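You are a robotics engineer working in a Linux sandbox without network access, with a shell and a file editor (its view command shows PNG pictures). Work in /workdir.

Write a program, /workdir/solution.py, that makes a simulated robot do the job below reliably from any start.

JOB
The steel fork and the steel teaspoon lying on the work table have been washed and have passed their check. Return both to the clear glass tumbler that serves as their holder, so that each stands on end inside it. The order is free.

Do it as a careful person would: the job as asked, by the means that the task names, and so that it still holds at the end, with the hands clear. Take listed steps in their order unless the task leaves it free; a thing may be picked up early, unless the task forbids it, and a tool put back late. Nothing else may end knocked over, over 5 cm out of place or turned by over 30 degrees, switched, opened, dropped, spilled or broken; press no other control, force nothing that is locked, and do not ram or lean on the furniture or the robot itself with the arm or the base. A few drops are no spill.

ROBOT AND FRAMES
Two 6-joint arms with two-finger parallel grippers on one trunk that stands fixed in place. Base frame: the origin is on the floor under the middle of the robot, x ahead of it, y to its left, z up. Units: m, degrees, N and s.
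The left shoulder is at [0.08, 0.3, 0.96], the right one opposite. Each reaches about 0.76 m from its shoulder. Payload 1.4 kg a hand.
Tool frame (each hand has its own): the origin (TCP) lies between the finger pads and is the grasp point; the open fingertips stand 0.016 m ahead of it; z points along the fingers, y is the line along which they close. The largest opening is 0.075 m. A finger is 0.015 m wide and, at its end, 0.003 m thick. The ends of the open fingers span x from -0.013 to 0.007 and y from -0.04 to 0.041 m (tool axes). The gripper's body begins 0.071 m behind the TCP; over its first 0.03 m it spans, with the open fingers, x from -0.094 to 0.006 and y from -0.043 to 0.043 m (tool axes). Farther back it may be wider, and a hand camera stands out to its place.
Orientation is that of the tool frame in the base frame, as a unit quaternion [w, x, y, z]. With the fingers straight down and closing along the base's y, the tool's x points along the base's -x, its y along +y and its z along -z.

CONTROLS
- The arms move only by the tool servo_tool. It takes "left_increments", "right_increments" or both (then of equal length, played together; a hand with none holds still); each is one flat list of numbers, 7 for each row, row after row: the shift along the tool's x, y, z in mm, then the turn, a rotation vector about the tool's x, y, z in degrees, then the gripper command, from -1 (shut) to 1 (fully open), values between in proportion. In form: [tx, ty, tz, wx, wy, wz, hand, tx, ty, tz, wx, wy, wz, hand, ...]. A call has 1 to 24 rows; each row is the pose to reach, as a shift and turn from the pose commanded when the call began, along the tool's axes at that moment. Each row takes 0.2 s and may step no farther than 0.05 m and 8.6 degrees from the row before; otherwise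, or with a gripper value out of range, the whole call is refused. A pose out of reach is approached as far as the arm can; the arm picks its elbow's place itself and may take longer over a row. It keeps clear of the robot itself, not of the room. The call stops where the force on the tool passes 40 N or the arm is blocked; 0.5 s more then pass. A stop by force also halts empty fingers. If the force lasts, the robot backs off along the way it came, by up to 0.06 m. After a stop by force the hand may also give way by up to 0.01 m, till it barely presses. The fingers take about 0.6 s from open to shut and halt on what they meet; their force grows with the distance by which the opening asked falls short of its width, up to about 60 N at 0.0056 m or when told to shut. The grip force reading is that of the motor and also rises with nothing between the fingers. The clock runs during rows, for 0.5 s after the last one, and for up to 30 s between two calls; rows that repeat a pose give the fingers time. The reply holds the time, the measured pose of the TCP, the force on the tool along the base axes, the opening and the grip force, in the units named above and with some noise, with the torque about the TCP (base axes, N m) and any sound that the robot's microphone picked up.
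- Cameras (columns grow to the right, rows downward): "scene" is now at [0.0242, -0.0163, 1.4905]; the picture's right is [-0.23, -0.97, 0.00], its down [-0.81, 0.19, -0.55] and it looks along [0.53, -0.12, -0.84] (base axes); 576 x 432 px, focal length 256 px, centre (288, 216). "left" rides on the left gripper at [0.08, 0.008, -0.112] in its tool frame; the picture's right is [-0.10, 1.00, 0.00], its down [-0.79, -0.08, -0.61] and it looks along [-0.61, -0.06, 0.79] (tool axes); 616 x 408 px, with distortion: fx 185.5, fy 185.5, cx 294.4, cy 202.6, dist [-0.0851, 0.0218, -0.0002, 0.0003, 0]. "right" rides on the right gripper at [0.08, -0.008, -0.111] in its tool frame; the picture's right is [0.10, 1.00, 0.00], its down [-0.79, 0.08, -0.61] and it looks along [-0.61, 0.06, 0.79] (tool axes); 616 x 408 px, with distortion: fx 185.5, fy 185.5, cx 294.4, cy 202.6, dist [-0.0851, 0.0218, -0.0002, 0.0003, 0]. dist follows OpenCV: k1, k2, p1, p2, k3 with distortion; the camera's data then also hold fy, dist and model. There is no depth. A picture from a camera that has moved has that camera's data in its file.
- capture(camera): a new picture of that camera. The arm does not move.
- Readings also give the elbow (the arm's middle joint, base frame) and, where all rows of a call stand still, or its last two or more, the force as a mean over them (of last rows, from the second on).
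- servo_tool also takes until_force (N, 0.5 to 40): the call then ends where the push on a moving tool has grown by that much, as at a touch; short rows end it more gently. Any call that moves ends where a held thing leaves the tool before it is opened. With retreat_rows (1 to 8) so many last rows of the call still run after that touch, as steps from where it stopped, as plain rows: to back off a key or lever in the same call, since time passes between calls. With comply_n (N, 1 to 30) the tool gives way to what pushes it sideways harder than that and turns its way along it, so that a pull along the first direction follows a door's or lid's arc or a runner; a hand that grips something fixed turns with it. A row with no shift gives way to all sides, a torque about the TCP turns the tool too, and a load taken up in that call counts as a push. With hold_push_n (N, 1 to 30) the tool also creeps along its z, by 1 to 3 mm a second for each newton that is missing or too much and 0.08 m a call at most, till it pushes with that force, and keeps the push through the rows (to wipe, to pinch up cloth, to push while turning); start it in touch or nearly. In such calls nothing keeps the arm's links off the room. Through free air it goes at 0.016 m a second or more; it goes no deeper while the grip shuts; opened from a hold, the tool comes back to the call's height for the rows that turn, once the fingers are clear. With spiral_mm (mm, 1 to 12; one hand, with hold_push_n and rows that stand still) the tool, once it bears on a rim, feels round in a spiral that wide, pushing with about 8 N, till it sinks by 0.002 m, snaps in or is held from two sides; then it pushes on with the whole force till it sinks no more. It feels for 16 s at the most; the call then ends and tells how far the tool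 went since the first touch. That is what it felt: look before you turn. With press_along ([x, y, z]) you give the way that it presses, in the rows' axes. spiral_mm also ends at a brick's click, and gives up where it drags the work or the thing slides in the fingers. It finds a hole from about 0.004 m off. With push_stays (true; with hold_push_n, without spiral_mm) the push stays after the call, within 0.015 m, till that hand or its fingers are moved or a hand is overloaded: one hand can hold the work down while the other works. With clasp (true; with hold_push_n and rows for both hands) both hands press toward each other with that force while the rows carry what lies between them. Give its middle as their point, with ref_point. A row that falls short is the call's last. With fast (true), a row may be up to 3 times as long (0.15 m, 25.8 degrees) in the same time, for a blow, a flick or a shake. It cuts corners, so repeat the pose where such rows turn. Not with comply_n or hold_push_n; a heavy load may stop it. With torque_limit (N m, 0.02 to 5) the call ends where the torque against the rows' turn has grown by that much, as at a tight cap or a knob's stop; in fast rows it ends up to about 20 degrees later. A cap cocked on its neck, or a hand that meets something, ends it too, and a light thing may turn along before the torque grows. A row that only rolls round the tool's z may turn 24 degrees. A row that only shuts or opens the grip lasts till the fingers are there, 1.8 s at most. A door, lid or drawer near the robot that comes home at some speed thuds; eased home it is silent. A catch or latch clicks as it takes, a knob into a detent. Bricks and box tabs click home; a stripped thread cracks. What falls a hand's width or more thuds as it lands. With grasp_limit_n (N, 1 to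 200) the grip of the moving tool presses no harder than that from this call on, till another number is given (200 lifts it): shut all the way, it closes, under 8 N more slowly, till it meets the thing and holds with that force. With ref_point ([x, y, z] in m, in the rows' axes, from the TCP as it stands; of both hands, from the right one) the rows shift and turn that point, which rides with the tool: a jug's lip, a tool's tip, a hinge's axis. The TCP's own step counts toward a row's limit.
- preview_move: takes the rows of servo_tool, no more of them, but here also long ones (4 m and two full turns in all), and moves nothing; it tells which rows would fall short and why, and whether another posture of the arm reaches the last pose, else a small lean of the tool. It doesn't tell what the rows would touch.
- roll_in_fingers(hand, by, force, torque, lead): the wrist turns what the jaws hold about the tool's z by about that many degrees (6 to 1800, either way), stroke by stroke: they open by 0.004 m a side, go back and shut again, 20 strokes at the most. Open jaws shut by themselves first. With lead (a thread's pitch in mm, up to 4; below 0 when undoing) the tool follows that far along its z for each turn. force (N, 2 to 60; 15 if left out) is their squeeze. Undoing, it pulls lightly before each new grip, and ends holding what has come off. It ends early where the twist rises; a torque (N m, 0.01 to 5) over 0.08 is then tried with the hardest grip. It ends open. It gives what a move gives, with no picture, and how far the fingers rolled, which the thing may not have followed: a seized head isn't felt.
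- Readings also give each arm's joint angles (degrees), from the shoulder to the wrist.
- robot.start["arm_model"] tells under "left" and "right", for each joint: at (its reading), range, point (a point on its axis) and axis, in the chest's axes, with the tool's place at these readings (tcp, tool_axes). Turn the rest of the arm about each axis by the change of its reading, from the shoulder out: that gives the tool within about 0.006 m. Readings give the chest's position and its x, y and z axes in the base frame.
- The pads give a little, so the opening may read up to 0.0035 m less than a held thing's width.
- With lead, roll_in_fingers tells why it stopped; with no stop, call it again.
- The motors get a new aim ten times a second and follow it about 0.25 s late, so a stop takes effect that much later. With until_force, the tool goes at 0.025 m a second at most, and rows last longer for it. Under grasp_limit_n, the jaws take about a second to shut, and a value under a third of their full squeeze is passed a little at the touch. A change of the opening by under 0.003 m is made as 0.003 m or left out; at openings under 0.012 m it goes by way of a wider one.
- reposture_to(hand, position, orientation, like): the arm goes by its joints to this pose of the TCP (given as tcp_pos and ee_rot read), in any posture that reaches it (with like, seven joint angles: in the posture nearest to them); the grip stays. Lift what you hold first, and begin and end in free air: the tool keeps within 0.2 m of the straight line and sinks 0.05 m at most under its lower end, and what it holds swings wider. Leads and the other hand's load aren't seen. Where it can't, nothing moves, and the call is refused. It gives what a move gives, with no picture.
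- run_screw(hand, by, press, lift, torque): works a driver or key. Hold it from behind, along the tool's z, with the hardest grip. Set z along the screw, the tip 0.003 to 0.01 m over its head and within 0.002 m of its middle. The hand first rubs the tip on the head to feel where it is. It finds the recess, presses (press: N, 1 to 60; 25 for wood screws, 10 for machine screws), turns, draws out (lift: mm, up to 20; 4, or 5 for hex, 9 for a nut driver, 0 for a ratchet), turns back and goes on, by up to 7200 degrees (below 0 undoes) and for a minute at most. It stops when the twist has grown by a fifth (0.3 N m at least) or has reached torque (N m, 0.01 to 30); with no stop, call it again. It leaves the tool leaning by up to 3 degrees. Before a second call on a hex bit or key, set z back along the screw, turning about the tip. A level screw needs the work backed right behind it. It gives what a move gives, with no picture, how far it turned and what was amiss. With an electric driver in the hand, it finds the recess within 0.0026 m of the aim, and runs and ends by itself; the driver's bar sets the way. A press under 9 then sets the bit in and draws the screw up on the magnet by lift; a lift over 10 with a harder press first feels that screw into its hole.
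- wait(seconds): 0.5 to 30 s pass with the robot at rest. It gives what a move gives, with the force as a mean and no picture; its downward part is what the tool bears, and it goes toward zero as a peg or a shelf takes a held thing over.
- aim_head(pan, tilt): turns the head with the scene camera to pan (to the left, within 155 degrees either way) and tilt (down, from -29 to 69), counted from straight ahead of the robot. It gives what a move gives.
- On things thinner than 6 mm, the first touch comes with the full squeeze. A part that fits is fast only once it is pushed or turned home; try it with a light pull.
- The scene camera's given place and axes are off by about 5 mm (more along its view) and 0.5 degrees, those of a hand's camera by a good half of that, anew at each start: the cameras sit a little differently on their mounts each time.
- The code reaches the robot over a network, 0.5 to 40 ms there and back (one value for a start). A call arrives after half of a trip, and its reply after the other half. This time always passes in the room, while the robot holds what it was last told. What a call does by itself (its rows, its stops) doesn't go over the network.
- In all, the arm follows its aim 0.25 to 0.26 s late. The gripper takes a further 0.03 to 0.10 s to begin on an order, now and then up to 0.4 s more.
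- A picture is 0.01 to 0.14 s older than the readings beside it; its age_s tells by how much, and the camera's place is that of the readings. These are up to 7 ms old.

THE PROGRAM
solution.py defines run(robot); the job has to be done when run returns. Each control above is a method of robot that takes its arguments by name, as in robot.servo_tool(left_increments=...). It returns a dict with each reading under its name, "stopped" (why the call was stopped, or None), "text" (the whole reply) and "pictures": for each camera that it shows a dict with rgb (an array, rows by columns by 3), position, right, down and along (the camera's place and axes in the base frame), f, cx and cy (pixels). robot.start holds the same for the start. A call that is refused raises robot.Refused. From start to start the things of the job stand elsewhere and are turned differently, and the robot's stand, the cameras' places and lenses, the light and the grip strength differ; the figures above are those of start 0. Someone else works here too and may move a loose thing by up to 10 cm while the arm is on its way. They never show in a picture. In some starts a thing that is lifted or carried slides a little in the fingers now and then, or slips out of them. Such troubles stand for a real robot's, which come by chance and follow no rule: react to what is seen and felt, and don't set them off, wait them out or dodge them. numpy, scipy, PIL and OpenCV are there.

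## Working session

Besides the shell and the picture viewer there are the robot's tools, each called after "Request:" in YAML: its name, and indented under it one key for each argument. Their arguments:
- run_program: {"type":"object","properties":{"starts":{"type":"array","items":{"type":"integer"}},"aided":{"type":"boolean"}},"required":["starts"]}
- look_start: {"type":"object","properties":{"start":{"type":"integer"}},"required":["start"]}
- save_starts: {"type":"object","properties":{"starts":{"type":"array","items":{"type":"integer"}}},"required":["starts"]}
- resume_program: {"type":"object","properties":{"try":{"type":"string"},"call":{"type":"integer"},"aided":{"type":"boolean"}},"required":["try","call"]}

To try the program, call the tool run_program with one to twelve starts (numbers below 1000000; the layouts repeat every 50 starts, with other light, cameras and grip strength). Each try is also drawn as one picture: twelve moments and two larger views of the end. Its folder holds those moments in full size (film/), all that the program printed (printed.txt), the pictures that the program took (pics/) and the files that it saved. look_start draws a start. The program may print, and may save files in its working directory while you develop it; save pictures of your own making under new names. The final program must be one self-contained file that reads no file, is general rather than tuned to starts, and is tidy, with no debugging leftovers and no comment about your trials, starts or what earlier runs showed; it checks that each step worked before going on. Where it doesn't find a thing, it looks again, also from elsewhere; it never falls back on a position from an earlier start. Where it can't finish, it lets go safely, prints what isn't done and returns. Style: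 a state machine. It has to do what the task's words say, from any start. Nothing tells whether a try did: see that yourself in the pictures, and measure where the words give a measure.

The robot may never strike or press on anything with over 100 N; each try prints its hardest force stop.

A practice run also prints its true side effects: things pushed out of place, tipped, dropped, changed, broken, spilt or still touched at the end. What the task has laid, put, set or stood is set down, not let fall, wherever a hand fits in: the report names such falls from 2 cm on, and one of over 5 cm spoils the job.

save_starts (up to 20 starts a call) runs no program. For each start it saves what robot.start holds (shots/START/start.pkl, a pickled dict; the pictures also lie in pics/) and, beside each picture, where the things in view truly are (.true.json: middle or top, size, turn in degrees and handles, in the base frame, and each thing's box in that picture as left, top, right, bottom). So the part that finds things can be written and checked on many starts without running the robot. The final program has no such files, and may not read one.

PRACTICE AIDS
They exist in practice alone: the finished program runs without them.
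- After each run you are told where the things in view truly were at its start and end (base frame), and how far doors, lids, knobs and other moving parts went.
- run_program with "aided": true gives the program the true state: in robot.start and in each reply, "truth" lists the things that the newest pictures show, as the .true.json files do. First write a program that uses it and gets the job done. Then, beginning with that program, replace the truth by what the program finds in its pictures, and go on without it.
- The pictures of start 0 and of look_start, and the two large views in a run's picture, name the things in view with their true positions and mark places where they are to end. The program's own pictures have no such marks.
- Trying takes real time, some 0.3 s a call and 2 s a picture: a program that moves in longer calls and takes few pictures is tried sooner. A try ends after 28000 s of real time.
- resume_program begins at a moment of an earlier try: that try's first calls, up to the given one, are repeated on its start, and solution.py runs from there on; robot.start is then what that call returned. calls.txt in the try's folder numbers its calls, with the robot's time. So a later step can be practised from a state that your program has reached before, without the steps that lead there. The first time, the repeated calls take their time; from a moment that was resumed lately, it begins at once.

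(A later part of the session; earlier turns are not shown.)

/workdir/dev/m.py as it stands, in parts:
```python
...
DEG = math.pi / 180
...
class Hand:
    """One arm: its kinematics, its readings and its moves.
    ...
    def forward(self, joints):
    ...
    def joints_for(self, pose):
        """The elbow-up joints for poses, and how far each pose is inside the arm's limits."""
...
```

```bash
cd /workdir && ls -la . src dev runs | head -100 && cat src/10_head.py
```

```text
.:
total 64
drwxr-xr-x  8 agent agent  4096 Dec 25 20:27 .
drwxr-xr-x 22 root  root   4096 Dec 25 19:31 ..
drwxr-xr-x  2 agent agent  4096 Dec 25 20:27 dev
drwxr-xr-x  2 agent agent  4096 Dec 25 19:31 pics
drwxr-xr-x  7 agent agent  4096 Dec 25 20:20 runs
drwxr-xr-x 52 agent agent  4096 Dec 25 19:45 shots
-rw-r--r--  1 agent agent 31014 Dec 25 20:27 solution.py
drwxr-xr-x  2 agent agent  4096 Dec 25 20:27 src
drwxr-xr-x  3 agent agent  4096 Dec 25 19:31 start0

dev:
total 18860
drwxr-xr-x 2 agent agent    4096 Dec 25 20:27 .
drwxr-xr-x 8 agent agent    4096 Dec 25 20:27 ..
-rw-r--r-- 1 agent agent    6871 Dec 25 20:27 aided_job.py
-rw-r--r-- 1 agent agent    1723 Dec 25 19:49 base.py
-rw-r--r-- 1 agent agent     909 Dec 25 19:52 cam.py
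-rw-r--r-- 1 agent agent    4493 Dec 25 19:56 core0.py
-rw-r--r-- 1 agent agent    1482 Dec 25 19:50 e1.py
-rw-r--r-- 1 agent agent    1328 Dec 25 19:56 e2.py
-rw-r--r-- 1 agent agent    2109 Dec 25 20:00 e3.py
-rw-r--r-- 1 agent agent    1107 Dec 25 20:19 e4.py
-rw-r--r-- 1 agent agent    1657 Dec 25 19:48 kin.py
-rw-r--r-- 1 agent agent     319 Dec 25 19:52 lib.py
-rw-r--r-- 1 agent agent   24143 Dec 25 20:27 m.py
-rw-r--r-- 1 agent agent     808 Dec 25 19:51 mont.py
-rw-r--r-- 1 agent agent 4331006 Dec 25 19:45 sheet0.png
-rw-r--r-- 1 agent agent 4281444 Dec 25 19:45 sheet1.png
-rw-r--r-- 1 agent agent 4041129 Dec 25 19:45 sheet2.png
-rw-r--r-- 1 agent agent 4391345 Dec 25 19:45 sheet3.png
-rw-r--r-- 1 agent agent  823322 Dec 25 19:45 sheet4.png
-rw-r--r-- 1 agent agent    1068 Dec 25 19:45 summ.py
-rw-r--r-- 1 agent agent     348 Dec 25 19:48 t1.py
-rw-r--r-- 1 agent agent     989 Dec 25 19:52 t2.py
-rw-r--r-- 1 agent agent    2025 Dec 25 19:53 t3.py
-rw-r--r-- 1 agent agent    1156 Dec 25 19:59 t4.py
-rw-r--r-- 1 agent agent     332 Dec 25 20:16 t5.py
-rw-r--r-- 1 agent agent    1414 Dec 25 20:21 t6.py
-rw-r--r-- 1 agent agent     481 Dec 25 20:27 t7.py
-rw-r--r-- 1 agent agent 1310544 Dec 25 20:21 v.png

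runs:
total 28
drwxr-xr-x 7 agent agent 4096 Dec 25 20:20 .
drwxr-xr-x 8 agent agent 4096 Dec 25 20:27 ..
drwxr-xr-x 4 agent agent 4096 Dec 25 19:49 004_start0
drwxr-xr-x 4 agent agent 4096 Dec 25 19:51 005_start0
drwxr-xr-x 4 agent agent 4096 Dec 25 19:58 006_start0
drwxr-xr-x 4 agent agent 4096 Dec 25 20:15 007_start2
drwxr-xr-x 4 agent agent 4096 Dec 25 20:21 008_start4

src:
total 36
drwxr-xr-x 2 agent agent  4096 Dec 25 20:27 .
drwxr-xr-x 8 agent agent  4096 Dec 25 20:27 ..
-rw-r--r-- 1 agent agent  4942 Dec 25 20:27 10_head.py
-rw-r--r-- 1 agent agent  7745 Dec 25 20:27 30_arm.py
-rw-r--r-- 1 agent agent 11456 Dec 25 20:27 40_plan.py
"""Stand the fork and the teaspoon, heads down, in the glass tumbler.

A piece is pinched by its handle, turned upright and lowered into the glass while the head
camera and the idle hand's camera watch it.  A piece that lies so that no hand can do this
in one go is first laid down in a better place.  Lengths are in metres, angles in radians.
"""
import itertools
import math
from dataclasses import dataclass

import cv2
import numpy as np
from scipy.spatial.transform import Rotation

UP = np.array([0.0, 0.0, 1.0])
DEG = math.pi / 180

TABLE_Z = 0.9
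GLASS_FLOOR_Z = TABLE_Z + 0.012
RIM_Z = TABLE_Z + 0.092
RIM_RADIUS = 0.0385
BORE_RADIUS = 0.035


@dataclass(frozen=True)
class Shape:
    """A piece of cutlery as it lies; each station is a distance from the tip of its head."""
    name: str
    stations_mm: tuple
    widths_mm: tuple
    heights_mm: tuple
    carry_at: float     # station for carrying it level: near its balance, well off the table
    stand_at: float     # station for standing it up: keeps the fingers above the rim

    @property
    def length(self):
        return self.stations_mm[-1] / 1000

    def width(self, station):
        return np.interp(station * 1000, self.stations_mm, self.widths_mm) / 1000

    def height(self, station):
        return np.interp(station * 1000, self.stations_mm, self.heights_mm) / 1000

    def points(self, station, across=0.0):
        """Points in its own frame: origin on the table under its middle, x to the head."""
        station, across = np.broadcast_arrays(station, across)
        return np.stack([self.length / 2 - station, across, self.height(station)], -1)

    def outline(self, count=21):
        """Left edge, spine and right edge at evenly spaced stations: (count, 3, 3)."""
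        station = np.linspace(0, self.length, count)[:, None]
        return self.points(station, self.width(station) / 2 * [1, 0, -1])


SPOON = Shape("teaspoon",
              (0, 5, 12, 25, 35, 45, 51, 60, 90, 107, 120, 133, 140),
              (6, 16, 24, 29, 26, 13, 5, 4.5, 6.5, 7.5, 8, 8.5, 6),
              (10, 10, 10, 10, 11, 12, 12.5, 11.5, 6.3, 3.2, 1.6, 2, 3),
              carry_at=0.075, stand_at=0.101)
FORK = Shape("fork",
             (0, 15, 33, 45, 52, 60, 70, 80, 100, 120, 140, 170, 195),
             (22, 22, 23, 24, 25, 22, 13, 6, 6.5, 8, 9, 11, 9),
             (21, 9.5, 1.5, 3.5, 5.5, 8.3, 11.6, 12, 9.7, 7.3, 4.3, 1.7, 2.5),
             carry_at=0.102, stand_at=0.126)


class Setback(Exception):
    """A step did not work out as planned."""


# ---------------------------------------------------------------- geometry

def unit(v):
    v = np.asarray(v, float)
    return v / np.linalg.norm(v, axis=-1, keepdims=True)


def turn(vector):
    """Rotation matrices from rotation vectors, for any leading shape."""
    vector = np.asarray(vector, float)
    return Rotation.from_rotvec(vector.reshape(-1, 3)).as_matrix().reshape(vector.shape + (3,))


def turn_about(axis, angle):
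    return turn(np.asarray(angle, float)[..., None] * np.eye(3)["xyz".index(axis)])


def rotation_vector(matrix):
    return Rotation.from_matrix(matrix).as_rotvec()


def level(azimuth):
    """The horizontal unit vector of this azimuth."""
    azimuth = np.asarray(azimuth, float)
    return np.stack([np.cos(azimuth), np.sin(azimuth), 0 * azimuth], -1)


def azimuth_of(v):
    return np.arctan2(v[..., 1], v[..., 0])


def flat_distance(a, b):
    return np.hypot(a[..., 0] - b[..., 0], a[..., 1] - b[..., 1])


def grid(*axes):
    """All combinations of the values, as one flat array for each axis."""
    return [a.ravel() for a in np.meshgrid(*axes, indexing="ij")]


def spread(half_range, step):
    count = round(half_range / step)
    return np.arange(-count, count + 1) * step


@dataclass
class Pose:
    """A frame, or an array of frames."""
    p: np.ndarray
    R: np.ndarray

    def __getitem__(self, index):
        return Pose(self.p[index], self.R[index])

    def __matmul__(self, other):
        return Pose(self.p + (self.R @ other.p[..., None])[..., 0], self.R @ other.R)

    def inverse(self):
        back = np.swapaxes(self.R, -1, -2)
        return Pose(-(back @ self.p[..., None])[..., 0], back)

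    def place(self, points):
        """Points (n, 3) of this frame in the outer frame: (..., n, 3)."""
        return self.p[..., None, :] + points @ np.swapaxes(self.R, -1, -2)

    def moved(self, shift):
        return Pose(self.p + shift, self.R)


def lying(x, y, heading):
    """The frame of a piece that lies on the table."""
    x, y, heading = np.broadcast_arrays(x, y, heading)
    return Pose(np.stack([x, y, np.full(x.shape, TABLE_Z)], -1), turn_about("z", heading))


def aimed(azimuth, pitch, roll=0.0):
    """Tool axes that point along an azimuth, pitched down, with the hand's camera below."""
    return (turn_about("z", azimuth) @ turn_about("y", math.pi / 2 + np.asarray(pitch))
            @ turn_about("z", roll))
```

```bash
cd /workdir && cat src/30_arm.py
```

```text
# ---------------------------------------------------------------- arms

SHOULDER_OFFSET, UPPER_ARM, FOREARM, WRIST_LINK = 0.02, 0.264, 0.2523, 0.074
FOREARM_BEND = math.atan2(0.06, 0.245)
TCP_FROM_WRIST = np.array([0.044, 0.0, 0.166])
JOINT_LOW = np.array([-140, -86, 15, -86.5, -84, -116]) * DEG
JOINT_HIGH = np.array([140, 116, 170, 86.5, 84, 116]) * DEG
FULL_OPENING = 0.075
FINGER_REACH = 0.016
FINGER_HALF_WIDTH = 0.007
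CAMERA_IN_TOOL = np.array([0.08, 0.0, -0.112])

# Spheres (x, y, z, radius) in the tool frame that cover the hand, from the fingertips back.
HAND_SPHERES = np.array(
    [(x, side * y, z, radius) for x, y, z, radius in
     [(0.0, 0.015, 0.009, 0.007), (-0.003, 0.022, -0.02, 0.01), (-0.035, 0.02, -0.025, 0.012),
      (-0.005, 0.04, -0.05, 0.013), (-0.08, 0.035, -0.068, 0.014)] for side in (1, -1)]
    + [(-0.044, 0, -0.07, 0.04), (-0.044, 0, -0.12, 0.042), (-0.044, 0, -0.175, 0.05),
       (-0.044, 0, -0.24, 0.05), (0.04, 0, -0.117, 0.01), (0.085, 0, -0.118, 0.018)])
FINGERTIPS = 2


class Hand:
    """One arm: its kinematics, its readings and its moves.

    Joints are counted alike for both arms: yaw, shoulder, elbow, wrist pitch, swing, roll.
    """

    def __init__(self, robot, name):
        self.robot = robot
        self.name = name
        self.side = 1 if name == "left" else -1
        self.base = np.array([0.06, 0.3 * self.side, 0.96])
        self.parked = np.array([50 * self.side, -25, 110, 50, 0, 0]) * DEG
        self.reading = robot.start
        self.commanded = self.pose
        self.opening = FULL_OPENING

    @property
    def pose(self):
        w, x, y, z = self.reading[self.name + "_ee_rot"]
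        return Pose(np.array(self.reading[self.name + "_tcp_pos"], float),
                    Rotation.from_quat([x, y, z, w]).as_matrix())

    @property
    def gap(self):
        return self.reading[self.name + "_width"]

    def forward(self, joints):
        yaw, shoulder, elbow, pitch, swing, roll = np.moveaxis(joints, -1, 0)

        def link(angle):
            return np.sin(angle)[..., None] * level(yaw) + np.cos(angle)[..., None] * UP

        total = shoulder + elbow + pitch
        wrist = (self.base + SHOULDER_OFFSET * level(yaw) + UPPER_ARM * link(shoulder)
                 + FOREARM * link(shoulder + elbow - FOREARM_BEND) + WRIST_LINK * link(total))
        axes = (turn_about("z", yaw) @ turn_about("y", total) @ turn_about("x", -swing)
                @ turn_about("z", roll))
        return Pose(wrist + axes @ TCP_FROM_WRIST, axes)

    def joints_for(self, pose):
        """The elbow-up joints for poses, and how far each pose is inside the arm's limits."""
        wrist = pose.p - pose.R @ TCP_FROM_WRIST - self.base
        yaw = azimuth_of(wrist)
        out, x, z = level(yaw), pose.R[..., 0], pose.R[..., 2]
        swing = np.arcsin(np.clip(np.cross(out, z)[..., 2], -1, 1))
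        total = np.arctan2((z * out).sum(-1), z[..., 2])
        ahead = (wrist * out).sum(-1) - SHOULDER_OFFSET - WRIST_LINK * np.sin(total)
        above = wrist[..., 2] - WRIST_LINK * np.cos(total)
        span = np.hypot(ahead, above)
        fold = np.arccos(np.clip((span ** 2 - UPPER_ARM ** 2 - FOREARM ** 2)
                                 / (2 * UPPER_ARM * FOREARM), -1, 1))
        shoulder = np.arctan2(ahead, above) - np.arctan2(FOREARM * np.sin(fold),
                                                         UPPER_ARM + FOREARM * np.cos(fold))
        elbow = fold + FOREARM_BEND
        pitch = (total - shoulder - elbow + math.pi) % math.tau - math.pi
        unrolled = np.cos(total)[..., None] * out - np.sin(total)[..., None] * UP
        roll = np.arctan2((x * np.cross(z, unrolled)).sum(-1), (x * unrolled).sum(-1))
        joints = np.stack([yaw, shoulder, elbow, pitch, swing, roll], -1)
        to_stops = np.minimum(joints - JOINT_LOW, JOINT_HIGH - joints).min(-1)
        return joints, np.minimum(UPPER_ARM + FOREARM - span, 0.12 * to_stops)

    def spare_reach(self, pose):
        return self.joints_for(pose)[1]

    def play(self, poses, **options):
        """Command the poses, one a row.  Returns why the robot stopped, if it did."""
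        grip = 2 * self.opening / FULL_OPENING - 1
        for first in range(0, len(poses), 24):
            rows, batch = [], poses[first:first + 24]
            for pose in batch:
                step = self.commanded.inverse() @ pose
                rows += [*(1000 * step.p), *(rotation_vector(step.R) / DEG), grip]
            self.reading = self.robot.servo_tool(
                **{self.name + "_increments": [float(v) for v in rows]}, **options)
            if self.reading["stopped"]:
                self.commanded = self.pose
                return self.reading["stopped"]
            lag = np.linalg.norm(self.pose.p - batch[-1].p)
            fell_short = any("out of reach" in key for key in self.reading) and lag > 0.012
            self.commanded = self.pose if fell_short else batch[-1]
        return None

    def glide(self, goal, pace=0.012, **options):
        """Move in a straight line, by `pace` a row."""
        start = self.commanded
        twist = rotation_vector(start.R.T @ goal.R)
        rows = math.ceil(max(np.linalg.norm(goal.p - start.p) / pace,
                             np.linalg.norm(twist) / (4 * DEG), 1))
        return self.play([Pose(start.p + t * (goal.p - start.p), start.R @ turn(t * twist))
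                          for t in np.arange(1, rows + 1) / rows], **options)

    def settle(self, goal, tolerance=0.0025):
        """Glide to a pose and make up for the distance by which the soft joints miss it."""
        stopped = self.glide(goal)
        for _ in range(3):
            miss = goal.p - self.pose.p
            aim = self.commanded.moved(miss)
            if (stopped or np.linalg.norm(miss) < tolerance or self.spare_reach(aim) < 0
                    or np.linalg.norm(aim.p - goal.p) > 0.015):
                break
            stopped = self.glide(aim)
        return stopped

    def follow(self, joint_path):
        """Move along a finely sampled path of joints, starting and ending gently."""
        path = self.forward(joint_path)
        twists = rotation_vector(np.swapaxes(path.R[:-1], 1, 2) @ path.R[1:])
        effort = np.maximum(np.linalg.norm(np.diff(path.p, axis=0), axis=1) / 0.03,
                            np.linalg.norm(twists, axis=1) / (6 * DEG))
        effort = np.r_[0, np.cumsum(effort)]
        speeds = np.ones(math.ceil(effort[-1]) + 1)
        speeds[[0, -1]] = 0.5
        marks = np.interp(np.cumsum(speeds) / speeds.sum() * effort[-1], effort,
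                          np.arange(len(effort)))
        joints = np.stack([np.interp(marks, np.arange(len(effort)), column)
                           for column in joint_path.T], -1)
        return self.play([self.forward(row) for row in joints])

    def touch_down(self, pose, push):
        """Sink on a pose and past it till the table holds the hand `push` above its aim."""
        if self.glide(pose.moved(0.004 * UP), pace=0.008):
            return False
        stalled = 0.0
        for _ in range(9):
            before = self.pose.p[2]
            if self.glide(self.commanded.moved(-0.004 * UP)):
                return False
            sunk = before - self.pose.p[2]
            stalled = stalled + 0.004 - sunk if sunk < 0.003 else 0.0
            lag = self.pose.p[2] - self.commanded.p[2]
            if stalled > 0.003 and lag > push:
                return True
        return False

    def set_opening(self, opening, rows=4, sink=0.0, **options):
        self.opening = opening
        return self.play([self.commanded.moved(-sink * min(1, row / 2) * UP)
                          for row in range(1, rows + 1)], **options)
```

```bash
cd /workdir && cat src/40_plan.py
```

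```text
# ---------------------------------------------------------------- planning

HOVER = 0.032           # height over a grasp from which the hand looks, and to which it lifts
GRASP_OPENING = 0.036
RIM_GAP = 0.03          # height of the hanging head over the rim while it is aimed
STAND_OFF = 0.13        # distance from the glass at which the upright piece waits
EXTRA_MOVE_COST = 3.0


@dataclass
class Obstacles:
    """What a hand has to keep off: the table, the glass and some spheres (x, y, z, radius)."""
    glass: np.ndarray
    spheres: np.ndarray

    def off_things(self, points, radii):
        out = flat_distance(points, self.glass) - RIM_RADIUS - 0.002
        up = points[..., 2] - RIM_Z
        gap = np.where((out > 0) & (up > 0), np.hypot(out, up), np.maximum(out, up))
        for sphere in self.spheres:
            gap = np.minimum(gap, np.linalg.norm(points - sphere[:3], axis=-1) - sphere[3])
        return (gap - radii).min(-1)

    @staticmethod
    def off_table(points, radii):
        return (points[..., 2] - TABLE_Z - radii).min(-1)


def spheres_around(points, radius):
    return np.c_[points, np.broadcast_to(radius, len(points))]


def find_path(hand, goal_joints, obstacles, load=None):
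    """The shortest of a family of arched joint paths that keeps clear; None if none does."""
    body = HAND_SPHERES if load is None else np.r_[HAND_SPHERES, load]
    start = hand.joints_for(hand.commanded)[0]
    arches = np.zeros((140, 6))
    arches[:, 1:4] = np.transpose(grid([0, -4, -8, -14, -22, -32, -45], [0, -12, 12, -25, 25],
                                       [0, -15, 15, -35])) * DEG

    def paths(arch, count):
        t = np.linspace(0, 1, count)[:, None]
        joints = start + (goal_joints - start) * t * t * (3 - 2 * t)
        return np.clip(joints + arch[..., None, :] * np.sin(math.pi * t),
                       np.minimum(JOINT_LOW, start), np.maximum(JOINT_HIGH, start))

    poses = hand.forward(paths(arches, 40))
    points = poses.place(body[:, :3])
    travelled = np.linalg.norm(np.diff(points, axis=1), axis=-1).mean(-1).cumsum(-1)
    travelled = np.pad(travelled, ((0, 0), (1, 0)))
    cost, blocked = travelled[:, -1].copy(), False
    for gap, margin in ((obstacles.off_table(points, body[:, 3]), 0.035),
                        (obstacles.off_things(points, body[:, 3]), 0.04)):
        wanted = np.minimum(margin, np.minimum(
            gap[:, :1] + 0.2 * travelled, gap[:, -1:] + 0.2 * (travelled[:, -1:] - travelled)))
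        lack = (wanted - gap).max(-1)
        cost += 30 * np.maximum(lack, 0)
        blocked = blocked | (lack > 0.022)
    if blocked.all():
        return None
    return paths(arches[np.argmin(np.where(blocked, np.inf, cost))], 200)


@dataclass
class Grasp:
    """A pinch across the handle.

    `tool` is the tool's pose in the piece's frame with the fingertips on the table.
    """
    hand: Hand
    station: float
    tool: Pose
    awkwardness: float

    @classmethod
    def of(cls, hand, shape, station, tilt, bank, camera_side=1):
        """Tilt turns the fingers to the camera's side; bank turns them round the handle."""
        axes = (np.diag([camera_side, -camera_side, -1.0]) @ turn_about("x", bank)
                @ turn_about("y", tilt))
        depth = (shape.height(station) - FINGER_HALF_WIDTH * abs(axes[2, 0])) / -axes[2, 2]
        tcp = shape.points(station) + (depth - FINGER_REACH) * axes[:, 2]
        awkwardness = (bank / (18 * DEG)) ** 2 + (tilt / (35 * DEG)) ** 2 + 0.2 * (camera_side < 0)
        return cls(hand, station, Pose(tcp, axes), awkwardness)

    @property
    def open_dip(self):
        """How much lower than when shut the lower of the open fingertips reaches."""
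        return abs(self.tool.R[2, 1]) * (GRASP_OPENING - 0.006) / 2

    def cost(self, places, obstacles, margin):
        """The cost of this grasp for each place of the piece; infinite where it cannot be."""
        poses = places @ self.tool
        spare = np.minimum(self.hand.spare_reach(poses),
                           self.hand.spare_reach(poses.moved(HOVER * UP)))
        cost = np.full(len(spare), np.inf)
        near = spare > margin
        points = poses[near].place(HAND_SPHERES[:, :3])
        room = obstacles.off_things(points, HAND_SPHERES[:, 3])
        over = obstacles.off_table(points[:, FINGERTIPS:], HAND_SPHERES[FINGERTIPS:, 3])
        cost[near] = np.where(
            (room > 0.004 + margin) & (over > 0.005),
            self.awkwardness + np.exp(-spare[near] / 0.006) + 4 * np.exp(-room / 0.012), np.inf)
        return cost


@dataclass
class Hold:
    """A piece in a hand: its frame in the tool's, and how far the fingertips are off their
    reading (the wrist sags under the hand's weight)."""
    hand: Hand
    shape: Shape
    station: float
    piece: Pose
    sag: np.ndarray

    def spheres(self):
        station = np.linspace(0, self.shape.length, 9)
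        return spheres_around(self.piece.place(self.shape.points(station)),
                              self.shape.width(station) / 3)

    def hand_points(self):
        share = 1 + (HAND_SPHERES[:, 2:3] - FINGER_REACH) / 0.256
        return HAND_SPHERES[:, :3] + share * self.sag

    def tool_for(self, tip, axes):
        """The tool pose with these axes that puts the tip of the head there."""
        return Pose(tip - axes @ self.piece.place(self.shape.points([0.0]))[0], axes)


@dataclass
class Insertion:
    """The tool's poses with the head over the glass, and with the piece standing in it."""
    above: Pose
    inside: Pose
    cost: float


def plan_insertion(hold, glass, standing):
    """How to stand a held piece so that it nearly leans on the rim; None if out of reach."""
    hand, outline = hold.hand, hold.piece.place(hold.shape.outline().reshape(-1, 3))
    azimuth = azimuth_of(glass - hand.base)
    pitch, roll, ahead, aside = grid(np.arange(-18, 50, 3) * DEG, spread(21, 7) * DEG,
                                     spread(0.018, 0.0045), spread(0.0135, 0.0045))
    tips = (np.r_[glass[:2], GLASS_FLOOR_Z + 0.002] + ahead[:, None] * level(azimuth)
            + aside[:, None] * level(azimuth + math.pi / 2))
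    poses = hold.tool_for(tips, aimed(azimuth, pitch, roll))

    hand_points = poses.place(hold.hand_points())
    lowest = hand_points[..., 2] - HAND_SPHERES[:, 3]
    drop = np.maximum.reduce([RIM_Z + 0.008 - lowest[:, :4].min(-1),
                              TABLE_Z + 0.016 - lowest.min(-1), 0 * pitch])
    poses = poses.moved(drop[:, None] * UP)
    points = poses.place(outline)
    to_wall = BORE_RADIUS - flat_distance(points, glass)
    head_room = np.where(points[..., 2] < RIM_Z - 0.035, to_wall, 1).min(-1)
    rim_room = np.where(points[..., 2] < RIM_Z + 0.004, to_wall, 1).min(-1)
    pinch = poses.place(hold.piece.place(hold.shape.points([hold.station])))[:, 0]
    lean = np.arccos(unit(pinch - points[:, 1])[:, 2])
    spare = hand.spare_reach(poses)
    cost = ((drop / 0.006) ** 2 + 3 * np.exp(-head_room / 0.005) + ((rim_room - 0.007) / 0.008) ** 2
            + ((lean - 18 * DEG) / (16 * DEG)) ** 2 + 0.3 * (roll / (21 * DEG)) ** 2
            + 2 * np.exp(-spare / 0.004))
    for other in standing:
        swept = points[:, :outline.shape[0] * 2 // 3]
        apart = np.hypot(flat_distance(swept[:, :, None], other),
                         np.maximum(swept[:, :, None, 2] - other[:, 2], 0)).min((1, 2))
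        cost += 4 * np.exp(-apart / 0.007)
    cost[(drop > 0.018) | (head_room < 0.005) | (rim_room < 0.003) | (spare < 0.001)] = np.inf

    for best in np.argsort(cost)[:400]:
        if cost[best] == np.inf:
            break
        inside = poses[best]
        head = points[best, :15].mean(0)
        for relief in np.arange(0, 25, 4) * DEG:
            axes = aimed(azimuth, pitch[best] - relief, roll[best])
            above = Pose(head - axes @ outline[:15].mean(0), axes)
            above = above.moved((RIM_Z + RIM_GAP - above.place(outline)[:, 2].min()) * UP)
            if hand.spare_reach(above) > 0.003:
                return Insertion(above, inside, cost[best] + relief / (20 * DEG))
    return None


def stand_grasps(hand, shape, glass, standing):
    """Grasps from which this hand can stand the piece in the glass, with that step's cost."""
    for tilt in np.array([-5, 3, 11, 19, 26]) * DEG:
        grasps = [Grasp.of(hand, shape, shape.stand_at, tilt, bank * DEG) for bank in (0, -8, 8)]
        hold = Hold(hand, shape, shape.stand_at, grasps[0].tool.inverse(), np.zeros(3))
        insertion = plan_insertion(hold, glass, standing)
        if insertion:
            yield from ((grasp, insertion.cost) for grasp in grasps)


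def plan_grasp(hands, shape, place, lay_places, obstacles, standing):
    """The next grasp on the cheapest way to the glass, by up to two moves on the table.

    Returns the grasp and the place at which to lay the piece (None: stand it in the glass).
    """
    finals = [entry for hand in hands
              for entry in stand_grasps(hand, shape, obstacles.glass, standing)]
    if not finals:
        raise Setback("the glass is out of reach")
    here = place[None]
    direct = [grasp.cost(here, obstacles, 0.001)[0] + rest for grasp, rest in finals]
    best_cost, best = min(direct), (finals[int(np.argmin(direct))][0], None)
    if best_cost < min(rest for _, rest in finals) + EXTRA_MOVE_COST:
        return best

    carries = [Grasp.of(hand, shape, shape.carry_at, tilt * DEG, bank * DEG, side)
               for hand, side, tilt, bank in itertools.product(
                   hands, (1, -1), (-40, -30, -20, -10, 0, 12, 24), spread(40, 10))]
    laying = np.array([grasp.cost(lay_places, obstacles, 0.002) for grasp in carries])
    to_go = np.min([grasp.cost(lay_places, obstacles, 0.007) + rest for grasp, rest in finals], 0)
    onward = (laying + to_go).min(1, keepdims=True, initial=np.inf)
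    to_go = np.minimum(to_go, (laying + onward).min(0) + EXTRA_MOVE_COST + 0.5)
    twist = np.abs(azimuth_of(lay_places.R[:, :, 0] @ place.R))
    to_go += 2 * flat_distance(lay_places.p, place.p) + 0.15 * twist
    for grasp, costs in zip(carries, laying + to_go):
        cost = grasp.cost(here, obstacles, 0.001)[0] + costs.min(initial=np.inf) + EXTRA_MOVE_COST
        if cost < best_cost:
            best_cost, best = cost, (grasp, lay_places[np.argmin(costs)])
    if best_cost == np.inf:
        raise Setback(f"no hand can get at the {shape.name}")
    return best


def plan_lookout(hand, worker, glass, attempt):
    """Joints with which the idle hand's camera sees the worker's piece from the side."""
    approach = azimuth_of(glass - worker.base)
    angle, distance, height = grid(np.arange(40, 100, 5) * DEG, np.arange(0.28, 0.46, 0.02),
                                   np.arange(0.17, 0.28, 0.02))
    azimuth = approach - hand.side * angle
    eye = np.r_[glass[:2], TABLE_Z] - distance[:, None] * level(azimuth) + height[:, None] * UP
    axes = aimed(azimuth, np.arctan2(eye[:, 2] - RIM_Z, distance))
    joints, spare = hand.joints_for(Pose(eye - axes @ CAMERA_IN_TOOL, axes))
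    wanted_angle, wanted_height = ((70, 0.2), (55, 0.25), (85, 0.23))[attempt % 3]
    cost = (((angle / DEG - wanted_angle) / 15) ** 2 + ((distance - 0.29) / 0.05) ** 2
            + ((height - wanted_height) / 0.04) ** 2 + np.where(spare > 0.01, 0, np.inf))
    if cost.min() == np.inf:
        raise Setback("the idle hand cannot look at the glass")
    return joints[np.argmin(cost)]
```

```bash
cd /workdir && cat dev/aided_job.py; cat dev/lib.py dev/cam.py dev/mont.py
```

```text
import pickle, time
np.set_printoptions(precision=4,suppress=True,linewidth=200)
class Spy:
    def __init__(s,robot):
        s.r=robot; s.start=robot.start; s.Refused=robot.Refused; s.log=[('start',{},robot.start)]; s.truth={}; s.note(robot.start); s.f=open('calls_log.txt','w'); s.n=0
    def note(s,r):
        for t in r.get('truth',[]):
            if 'centre' in t: s.truth[t['name']]=t
            elif t['name']=='tumbler': s.truth['floor']=t
    def __getattr__(s,k):
        def f(**kw):
            r=getattr(s.r,k)(**kw); s.note(r); s.n+=1; s.log.append((k,kw,r))
            h='left' if 'left_increments' in kw else 'right'
            if k=='servo_tool': print(s.n,h,len(kw[h+'_increments'])//7,r['time'],r[h+'_tcp_pos'],r[h+'_wrist_force'],r[h+'_width'],r[h+'_finger_force'],r['stopped'],[(a,b) for a,b in r.items() if 'reach' in a or 'heard' in a],[(n[0],t['centre'],t['yaw'],t['tilt'],t['foot_top_z']) for n,t in s.truth.items() if n in('fork','teaspoon')],s.truth.get('floor',{}).get('top'),file=s.f,flush=True)
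            else: print(s.n,k,kw,file=s.f,flush=True)
            if k=='servo_tool' and (r['stopped'] or 'heard' in r or any('reach' in a for a in r)): print('   !!',s.n,r['stopped'],r.get('heard'),[b for a,b in r.items() if 'reach' in a])
            return r
        return f
def run(robot):
    robot=Spy(robot)
    try: job(robot)
    finally: pickle.dump(robot.log,open('log.pkl','wb'))
def job(robot):
    hands=[Hand(robot,'left'),Hand(robot,'right')]; T=robot.truth
    def mark(tag,**kw): robot.log.append(('mark',dict(tag=tag,**kw),{}))
    def cap(c,tag,**kw): mark(tag,**kw); robot.capture(camera=c)
    def glass(): return np.array(T['floor']['top'])
    def place(sh): t=T[sh.name]; return lying(t['centre'][0],t['centre'][1],t['yaw']*DEG)
    def line(sh):
        t=T[sh.name]; c=np.array(t['centre']); d=unit(c-t['handles'][0]); return c+np.linspace(.5,-.5,15)[:,None]*sh.length*d
    done=[]
    def obst(sh):
        sp=[spheres_around(line(o),0.012) for o in (SPOON,FORK) if o is not sh]
        return Obstacles(glass(),np.concatenate(sp))
    def go(h,q,sh,hold=None):
        p=find_path(h,q,obst(sh),hold.spheres() if hold else None)
        if p is None: raise Setback('no path')
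        return h.follow(p)
    for h in hands:
        if h.pose.p[2]<0.97: h.glide(h.commanded.moved(np.array([-0.01,0,0.99-h.pose.p[2]])),pace=0.02)
        go(h,h.parked,None)
    robot.aim_head(pan=0,tilt=48)
    edge=T.get('cutlery drawer',T.get('utensil drawer'))['handles'][0][0]+0.02; left=T['utensil drawer']['handles'][0][1]+0.92 if 'utensil drawer' in T else 0.27
    for sh in (SPOON,FORK):
      for it in range(7):
        cap('scene','survey'); pl=place(sh); ob=obst(sh)
        x,y,hd=grid(np.arange(0.34,0.66,0.03),spread(0.39,0.03),np.arange(24)*15*DEG); LP=lying(x,y,hd)
        pts=LP.place(sh.points(np.linspace(0,sh.length,5)))
        ok=(pts[...,0]>edge+0.05).all(-1)&(pts[...,1]<left-0.05).all(-1)&~((pts[...,0]>edge+0.19)&((pts[...,1]>left-0.27)|(pts[...,1]<left-0.62))).any(-1)&(ob.off_things(pts,0)>0.04)
        t0=time.time(); standing=[line(o) for o in done]
        g,lay=plan_grasp(hands,sh,pl,LP[ok],ob,standing); h=g.hand; o=hands[hands[0] is h]
        print(sh.name,'at',pl.p,round(azimuth_of(pl.R[:,0])/DEG),h.name,'z',g.tool.R[:,2].round(2),'side',round(g.tool.R[0,0]),'lay',None if lay is None else (lay.p,round(azimuth_of(lay.R[:,0])/DEG)),'%.1fs'%(time.time()-t0))
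        h.opening=GRASP_OPENING
        go(h,h.joints_for((pl@g.tool).moved(HOVER*UP))[0],sh); cap(h.name,'hover',shape=sh.name,station=g.station)
        p2=place(sh)
        if np.linalg.norm(p2.p-pl.p)>0.01: print('  moved',p2.p-pl.p); go(h,h.parked,sh); continue
        tgt=pl@g.tool
        ok=h.touch_down(tgt.moved(g.open_dip*UP),0.010); zc=h.pose.p[2]-tgt.p[2]
        cap(h.name,'down',shape=sh.name,station=g.station)
        h.set_opening(0,rows=6,sink=g.open_dip,grasp_limit_n=30); w=h.gap; contact=h.pose
        st=h.glide(tgt.moved(HOVER*UP),pace=0.008); t=T[sh.name]
        print('  touch',ok,'zc %.1f'%(zc*1000),'w',w,h.gap,'tilt',t['tilt'],t['foot_top_z'])
        if st or h.gap<0.001: h.set_opening(GRASP_OPENING); go(h,h.parked,sh); continue
        cap(h.name,'lifted',shape=sh.name,station=g.station)
        hold=Hold(h,sh,g.station,g.tool.inverse(),np.zeros(3))
        if lay is not None:
            tg=lay@g.tool; st=go(h,h.joints_for(tg.moved(HOVER*UP))[0],sh,hold)
            if not st:
                ok=h.touch_down(tg,0.006); t=T[sh.name]; print('  lay',ok,t['tilt'],t['foot_top_z'])
            h.set_opening(0.024); h.glide(tg.moved(HOVER*UP)); t=T[sh.name]; print('  laid',t['centre'],t['yaw'],t['tilt'])
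            go(h,h.parked,None); continue
        ins=plan_insertion(hold,glass(),standing); back=-STAND_OFF*unit((glass()-h.base)*[1,1,0])
        st=go(h,h.joints_for(ins.above.moved(back))[0],sh,hold)
        if not st:
            go(o,plan_lookout(o,h,glass(),0),sh); cap(o.name,'ref'); 
            ins=plan_insertion(hold,glass(),standing)
            st=h.glide(ins.above,pace=0.02)
        for k in range(2):
            if st: break
            kw=dict(shape=sh.name,hand=h.name,station=g.station,tool=(h.pose.p,h.pose.R),piece=(g.tool.inverse().p,g.tool.inverse().R))
            cap('scene','aim',**kw); cap(o.name,'aim',**kw)
            nom=(h.pose@g.tool.inverse()).place(np.array([[0,0,0.011 if sh is FORK else 0.007]]))[0]; dl=h.pose.R.T@(T[sh.name]['centre']-nom)
            hold=Hold(h,sh,g.station,g.tool.inverse().moved(dl),dl); ins=plan_insertion(hold,glass(),standing)
            print('  offset',(dl*1000).round(0),'cost %.2f'%ins.cost,'q',(h.joints_for(ins.inside)[0]/DEG).round(0))
            st=h.settle(ins.above)
        if st: h.set_opening(GRASP_OPENING); go(o,o.parked,None); go(h,h.parked,None); continue
        g0=glass(); aim=ins.inside.moved(h.commanded.p-h.pose.p)
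        st=h.glide(ins.inside.moved(0.02*UP),pace=0.01); st=st or h.settle(ins.inside); t=T[sh.name]
        print('  inside',st,'miss',((h.pose.p-ins.inside.p)*1000).round(0),'rel',((t['centre']-glass())*1000).round(0),t['tilt'],t['foot_top_z'],'glass',((glass()-g0)*1000).round(0))
        kw['tool']=(h.pose.p,h.pose.R); cap('scene','inside',**kw); cap(o.name,'inside',**kw)
        h.set_opening(0.024); t=T[sh.name]; print('  open rel',((t['centre']-glass())*1000).round(0),t['tilt'],t['foot_top_z'])
        h.glide(h.commanded.moved(0.015*UP+0.12*back),pace=0.008); h.glide(h.commanded.moved(0.03*UP+0.6*back))
        t=T[sh.name]; print('  final rel',((t['centre']-glass())*1000).round(0),t['tilt'],t['foot_top_z'],'glass',((glass()-g0)*1000).round(0),'lean',round(np.arccos(unit(line(sh)[-1]-line(sh)[0])[2])/DEG))
        done.append(sh); go(h,h.parked,None); cap('scene','stood',shape=sh.name); cap(o.name,'stood',shape=sh.name); go(o,o.parked,None)
        break
import pickle,cv2,json,glob,os,sys,math
sys.path.insert(0,'/workdir/dev')
from kin import *
from mont import mont
exec(open('/workdir/dev/cam.py').read())
np.set_printoptions(precision=4,suppress=True,linewidth=160)
def frame(z,x):
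    z=unit(z); x=np.array(x,float); x=unit(x-z*(x@z)); return np.c_[x,np.cross(z,x),z]
class Cam:
    def __init__(s,p):
        s.rgb=p.get('rgb'); s.pos=np.array(p['position'],float)
        s.R=Rot.from_matrix(np.c_[p['right'],p['down'],p['along']]).as_matrix()
        s.K=np.array([[p['f'],0,p['cx']],[0,p.get('fy',p['f']),p['cy']],[0,0,1.]]); s.dist=np.array(p.get('dist',[0.]*5),float)
    def proj(s,P):
        c=(np.asarray(P,float)-s.pos)@s.R; x=c[...,0]/c[...,2]; y=c[...,1]/c[...,2]; r=x*x+y*y
        k1,k2,p1,p2,k3=s.dist; m=1+r*(k1+r*(k2+r*k3))
        return np.stack([s.K[0,0]*(x*m+2*p1*x*y+p2*(r+2*x*x))+s.K[0,2],s.K[1,1]*(y*m+p1*(r+2*y*y)+2*p2*x*y)+s.K[1,2]],-1)
    def ray(s,uv):
        n=cv2.undistortPointsIter(np.array(uv,float).reshape(-1,1,2),s.K,s.dist,None,None,(3,50,1e-8)).reshape(-1,2)
        d=np.c_[n,np.ones(len(n))]@s.R.T; return d/np.linalg.norm(d,axis=1,keepdims=True)
    def hit(s,uv,z):
        d=s.ray(uv); return s.pos+d*((z-s.pos[2])/d[:,2])[:,None]
import sys,cv2,numpy as np,glob
def mont(ims,out,cols=3,scale=1.0,labels=None):
    ims=[cv2.resize(i,None,fx=scale,fy=scale,interpolation=cv2.INTER_CUBIC if scale>1 else cv2.INTER_AREA) if scale!=1 else i.copy() for i in ims]
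    H=max(i.shape[0] for i in ims);W=max(i.shape[1] for i in ims)
    rows=(len(ims)+cols-1)//cols; M=np.zeros((rows*H,min(cols,len(ims))*W,3),np.uint8)
    for k,i in enumerate(ims):
        if i.ndim==2: i=cv2.cvtColor(i,cv2.COLOR_GRAY2BGR)
        if labels: cv2.putText(i,str(labels[k]),(4,14),0,0.5,(0,255,0),1)
        M[k//cols*H:k//cols*H+i.shape[0],k%cols*W:k%cols*W+i.shape[1]]=i
    cv2.imwrite(out,M)
if __name__=='__main__':
    fs=sys.argv[3:]; mont([cv2.imread(f) for f in fs],'/workdir/dev/v.png',int(sys.argv[1]),float(sys.argv[2]),[f.split('/')[-1] for f in fs])
```

```bash
cd /workdir && cat > dev/t8.py <<'E'
import pickle,sys
exec(open('dev/m.py').read())
class R: start=pickle.load(open('shots/0/start.pkl','rb'))
h=Hand(R,'right')
rng=np.random.default_rng(0)
q=np.c_[rng.uniform(-90,90,2000),rng.uniform(-20,80,2000),rng.uniform(30,130,2000),rng.uniform(-80,80,2000),rng.uniform(-80,80,2000),rng.uniform(-110,110,2000)]*DEG
q2,sp=h.joints_for(h.forward(q))
d=np.abs(q2-q).max(1); print((d>1e-5).sum()); print((q[d>1e-5][:5]/DEG).round(), (q2[d>1e-5][:5]/DEG).round())
print(h.forward(h.parked).p)
E
python3 dev/t8.py
```

```text
12
[[ -2. -19.  49. -78. -28. -37.]
 [-65. -19.  31. -39.  76. -85.]
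 [ 14. -19.  32.  -1. -24.  21.]
 [-48. -19.  52. -68.  61. -36.]
 [-60. -12.  39. -57. -54.  39.]] [[ 178.  -20.   49.   19.   28.  143.]
 [ 115.   -6.   38.   -6.  -76.   95.]
 [-166.   -7.   38.  -44.   24. -159.]
 [ 132.  -23.   51.    6.  -61.  144.]
 [ 120.  -16.   37.    9.   54. -141.]]
[ 0.24378385 -0.51902506  1.07959108]
```

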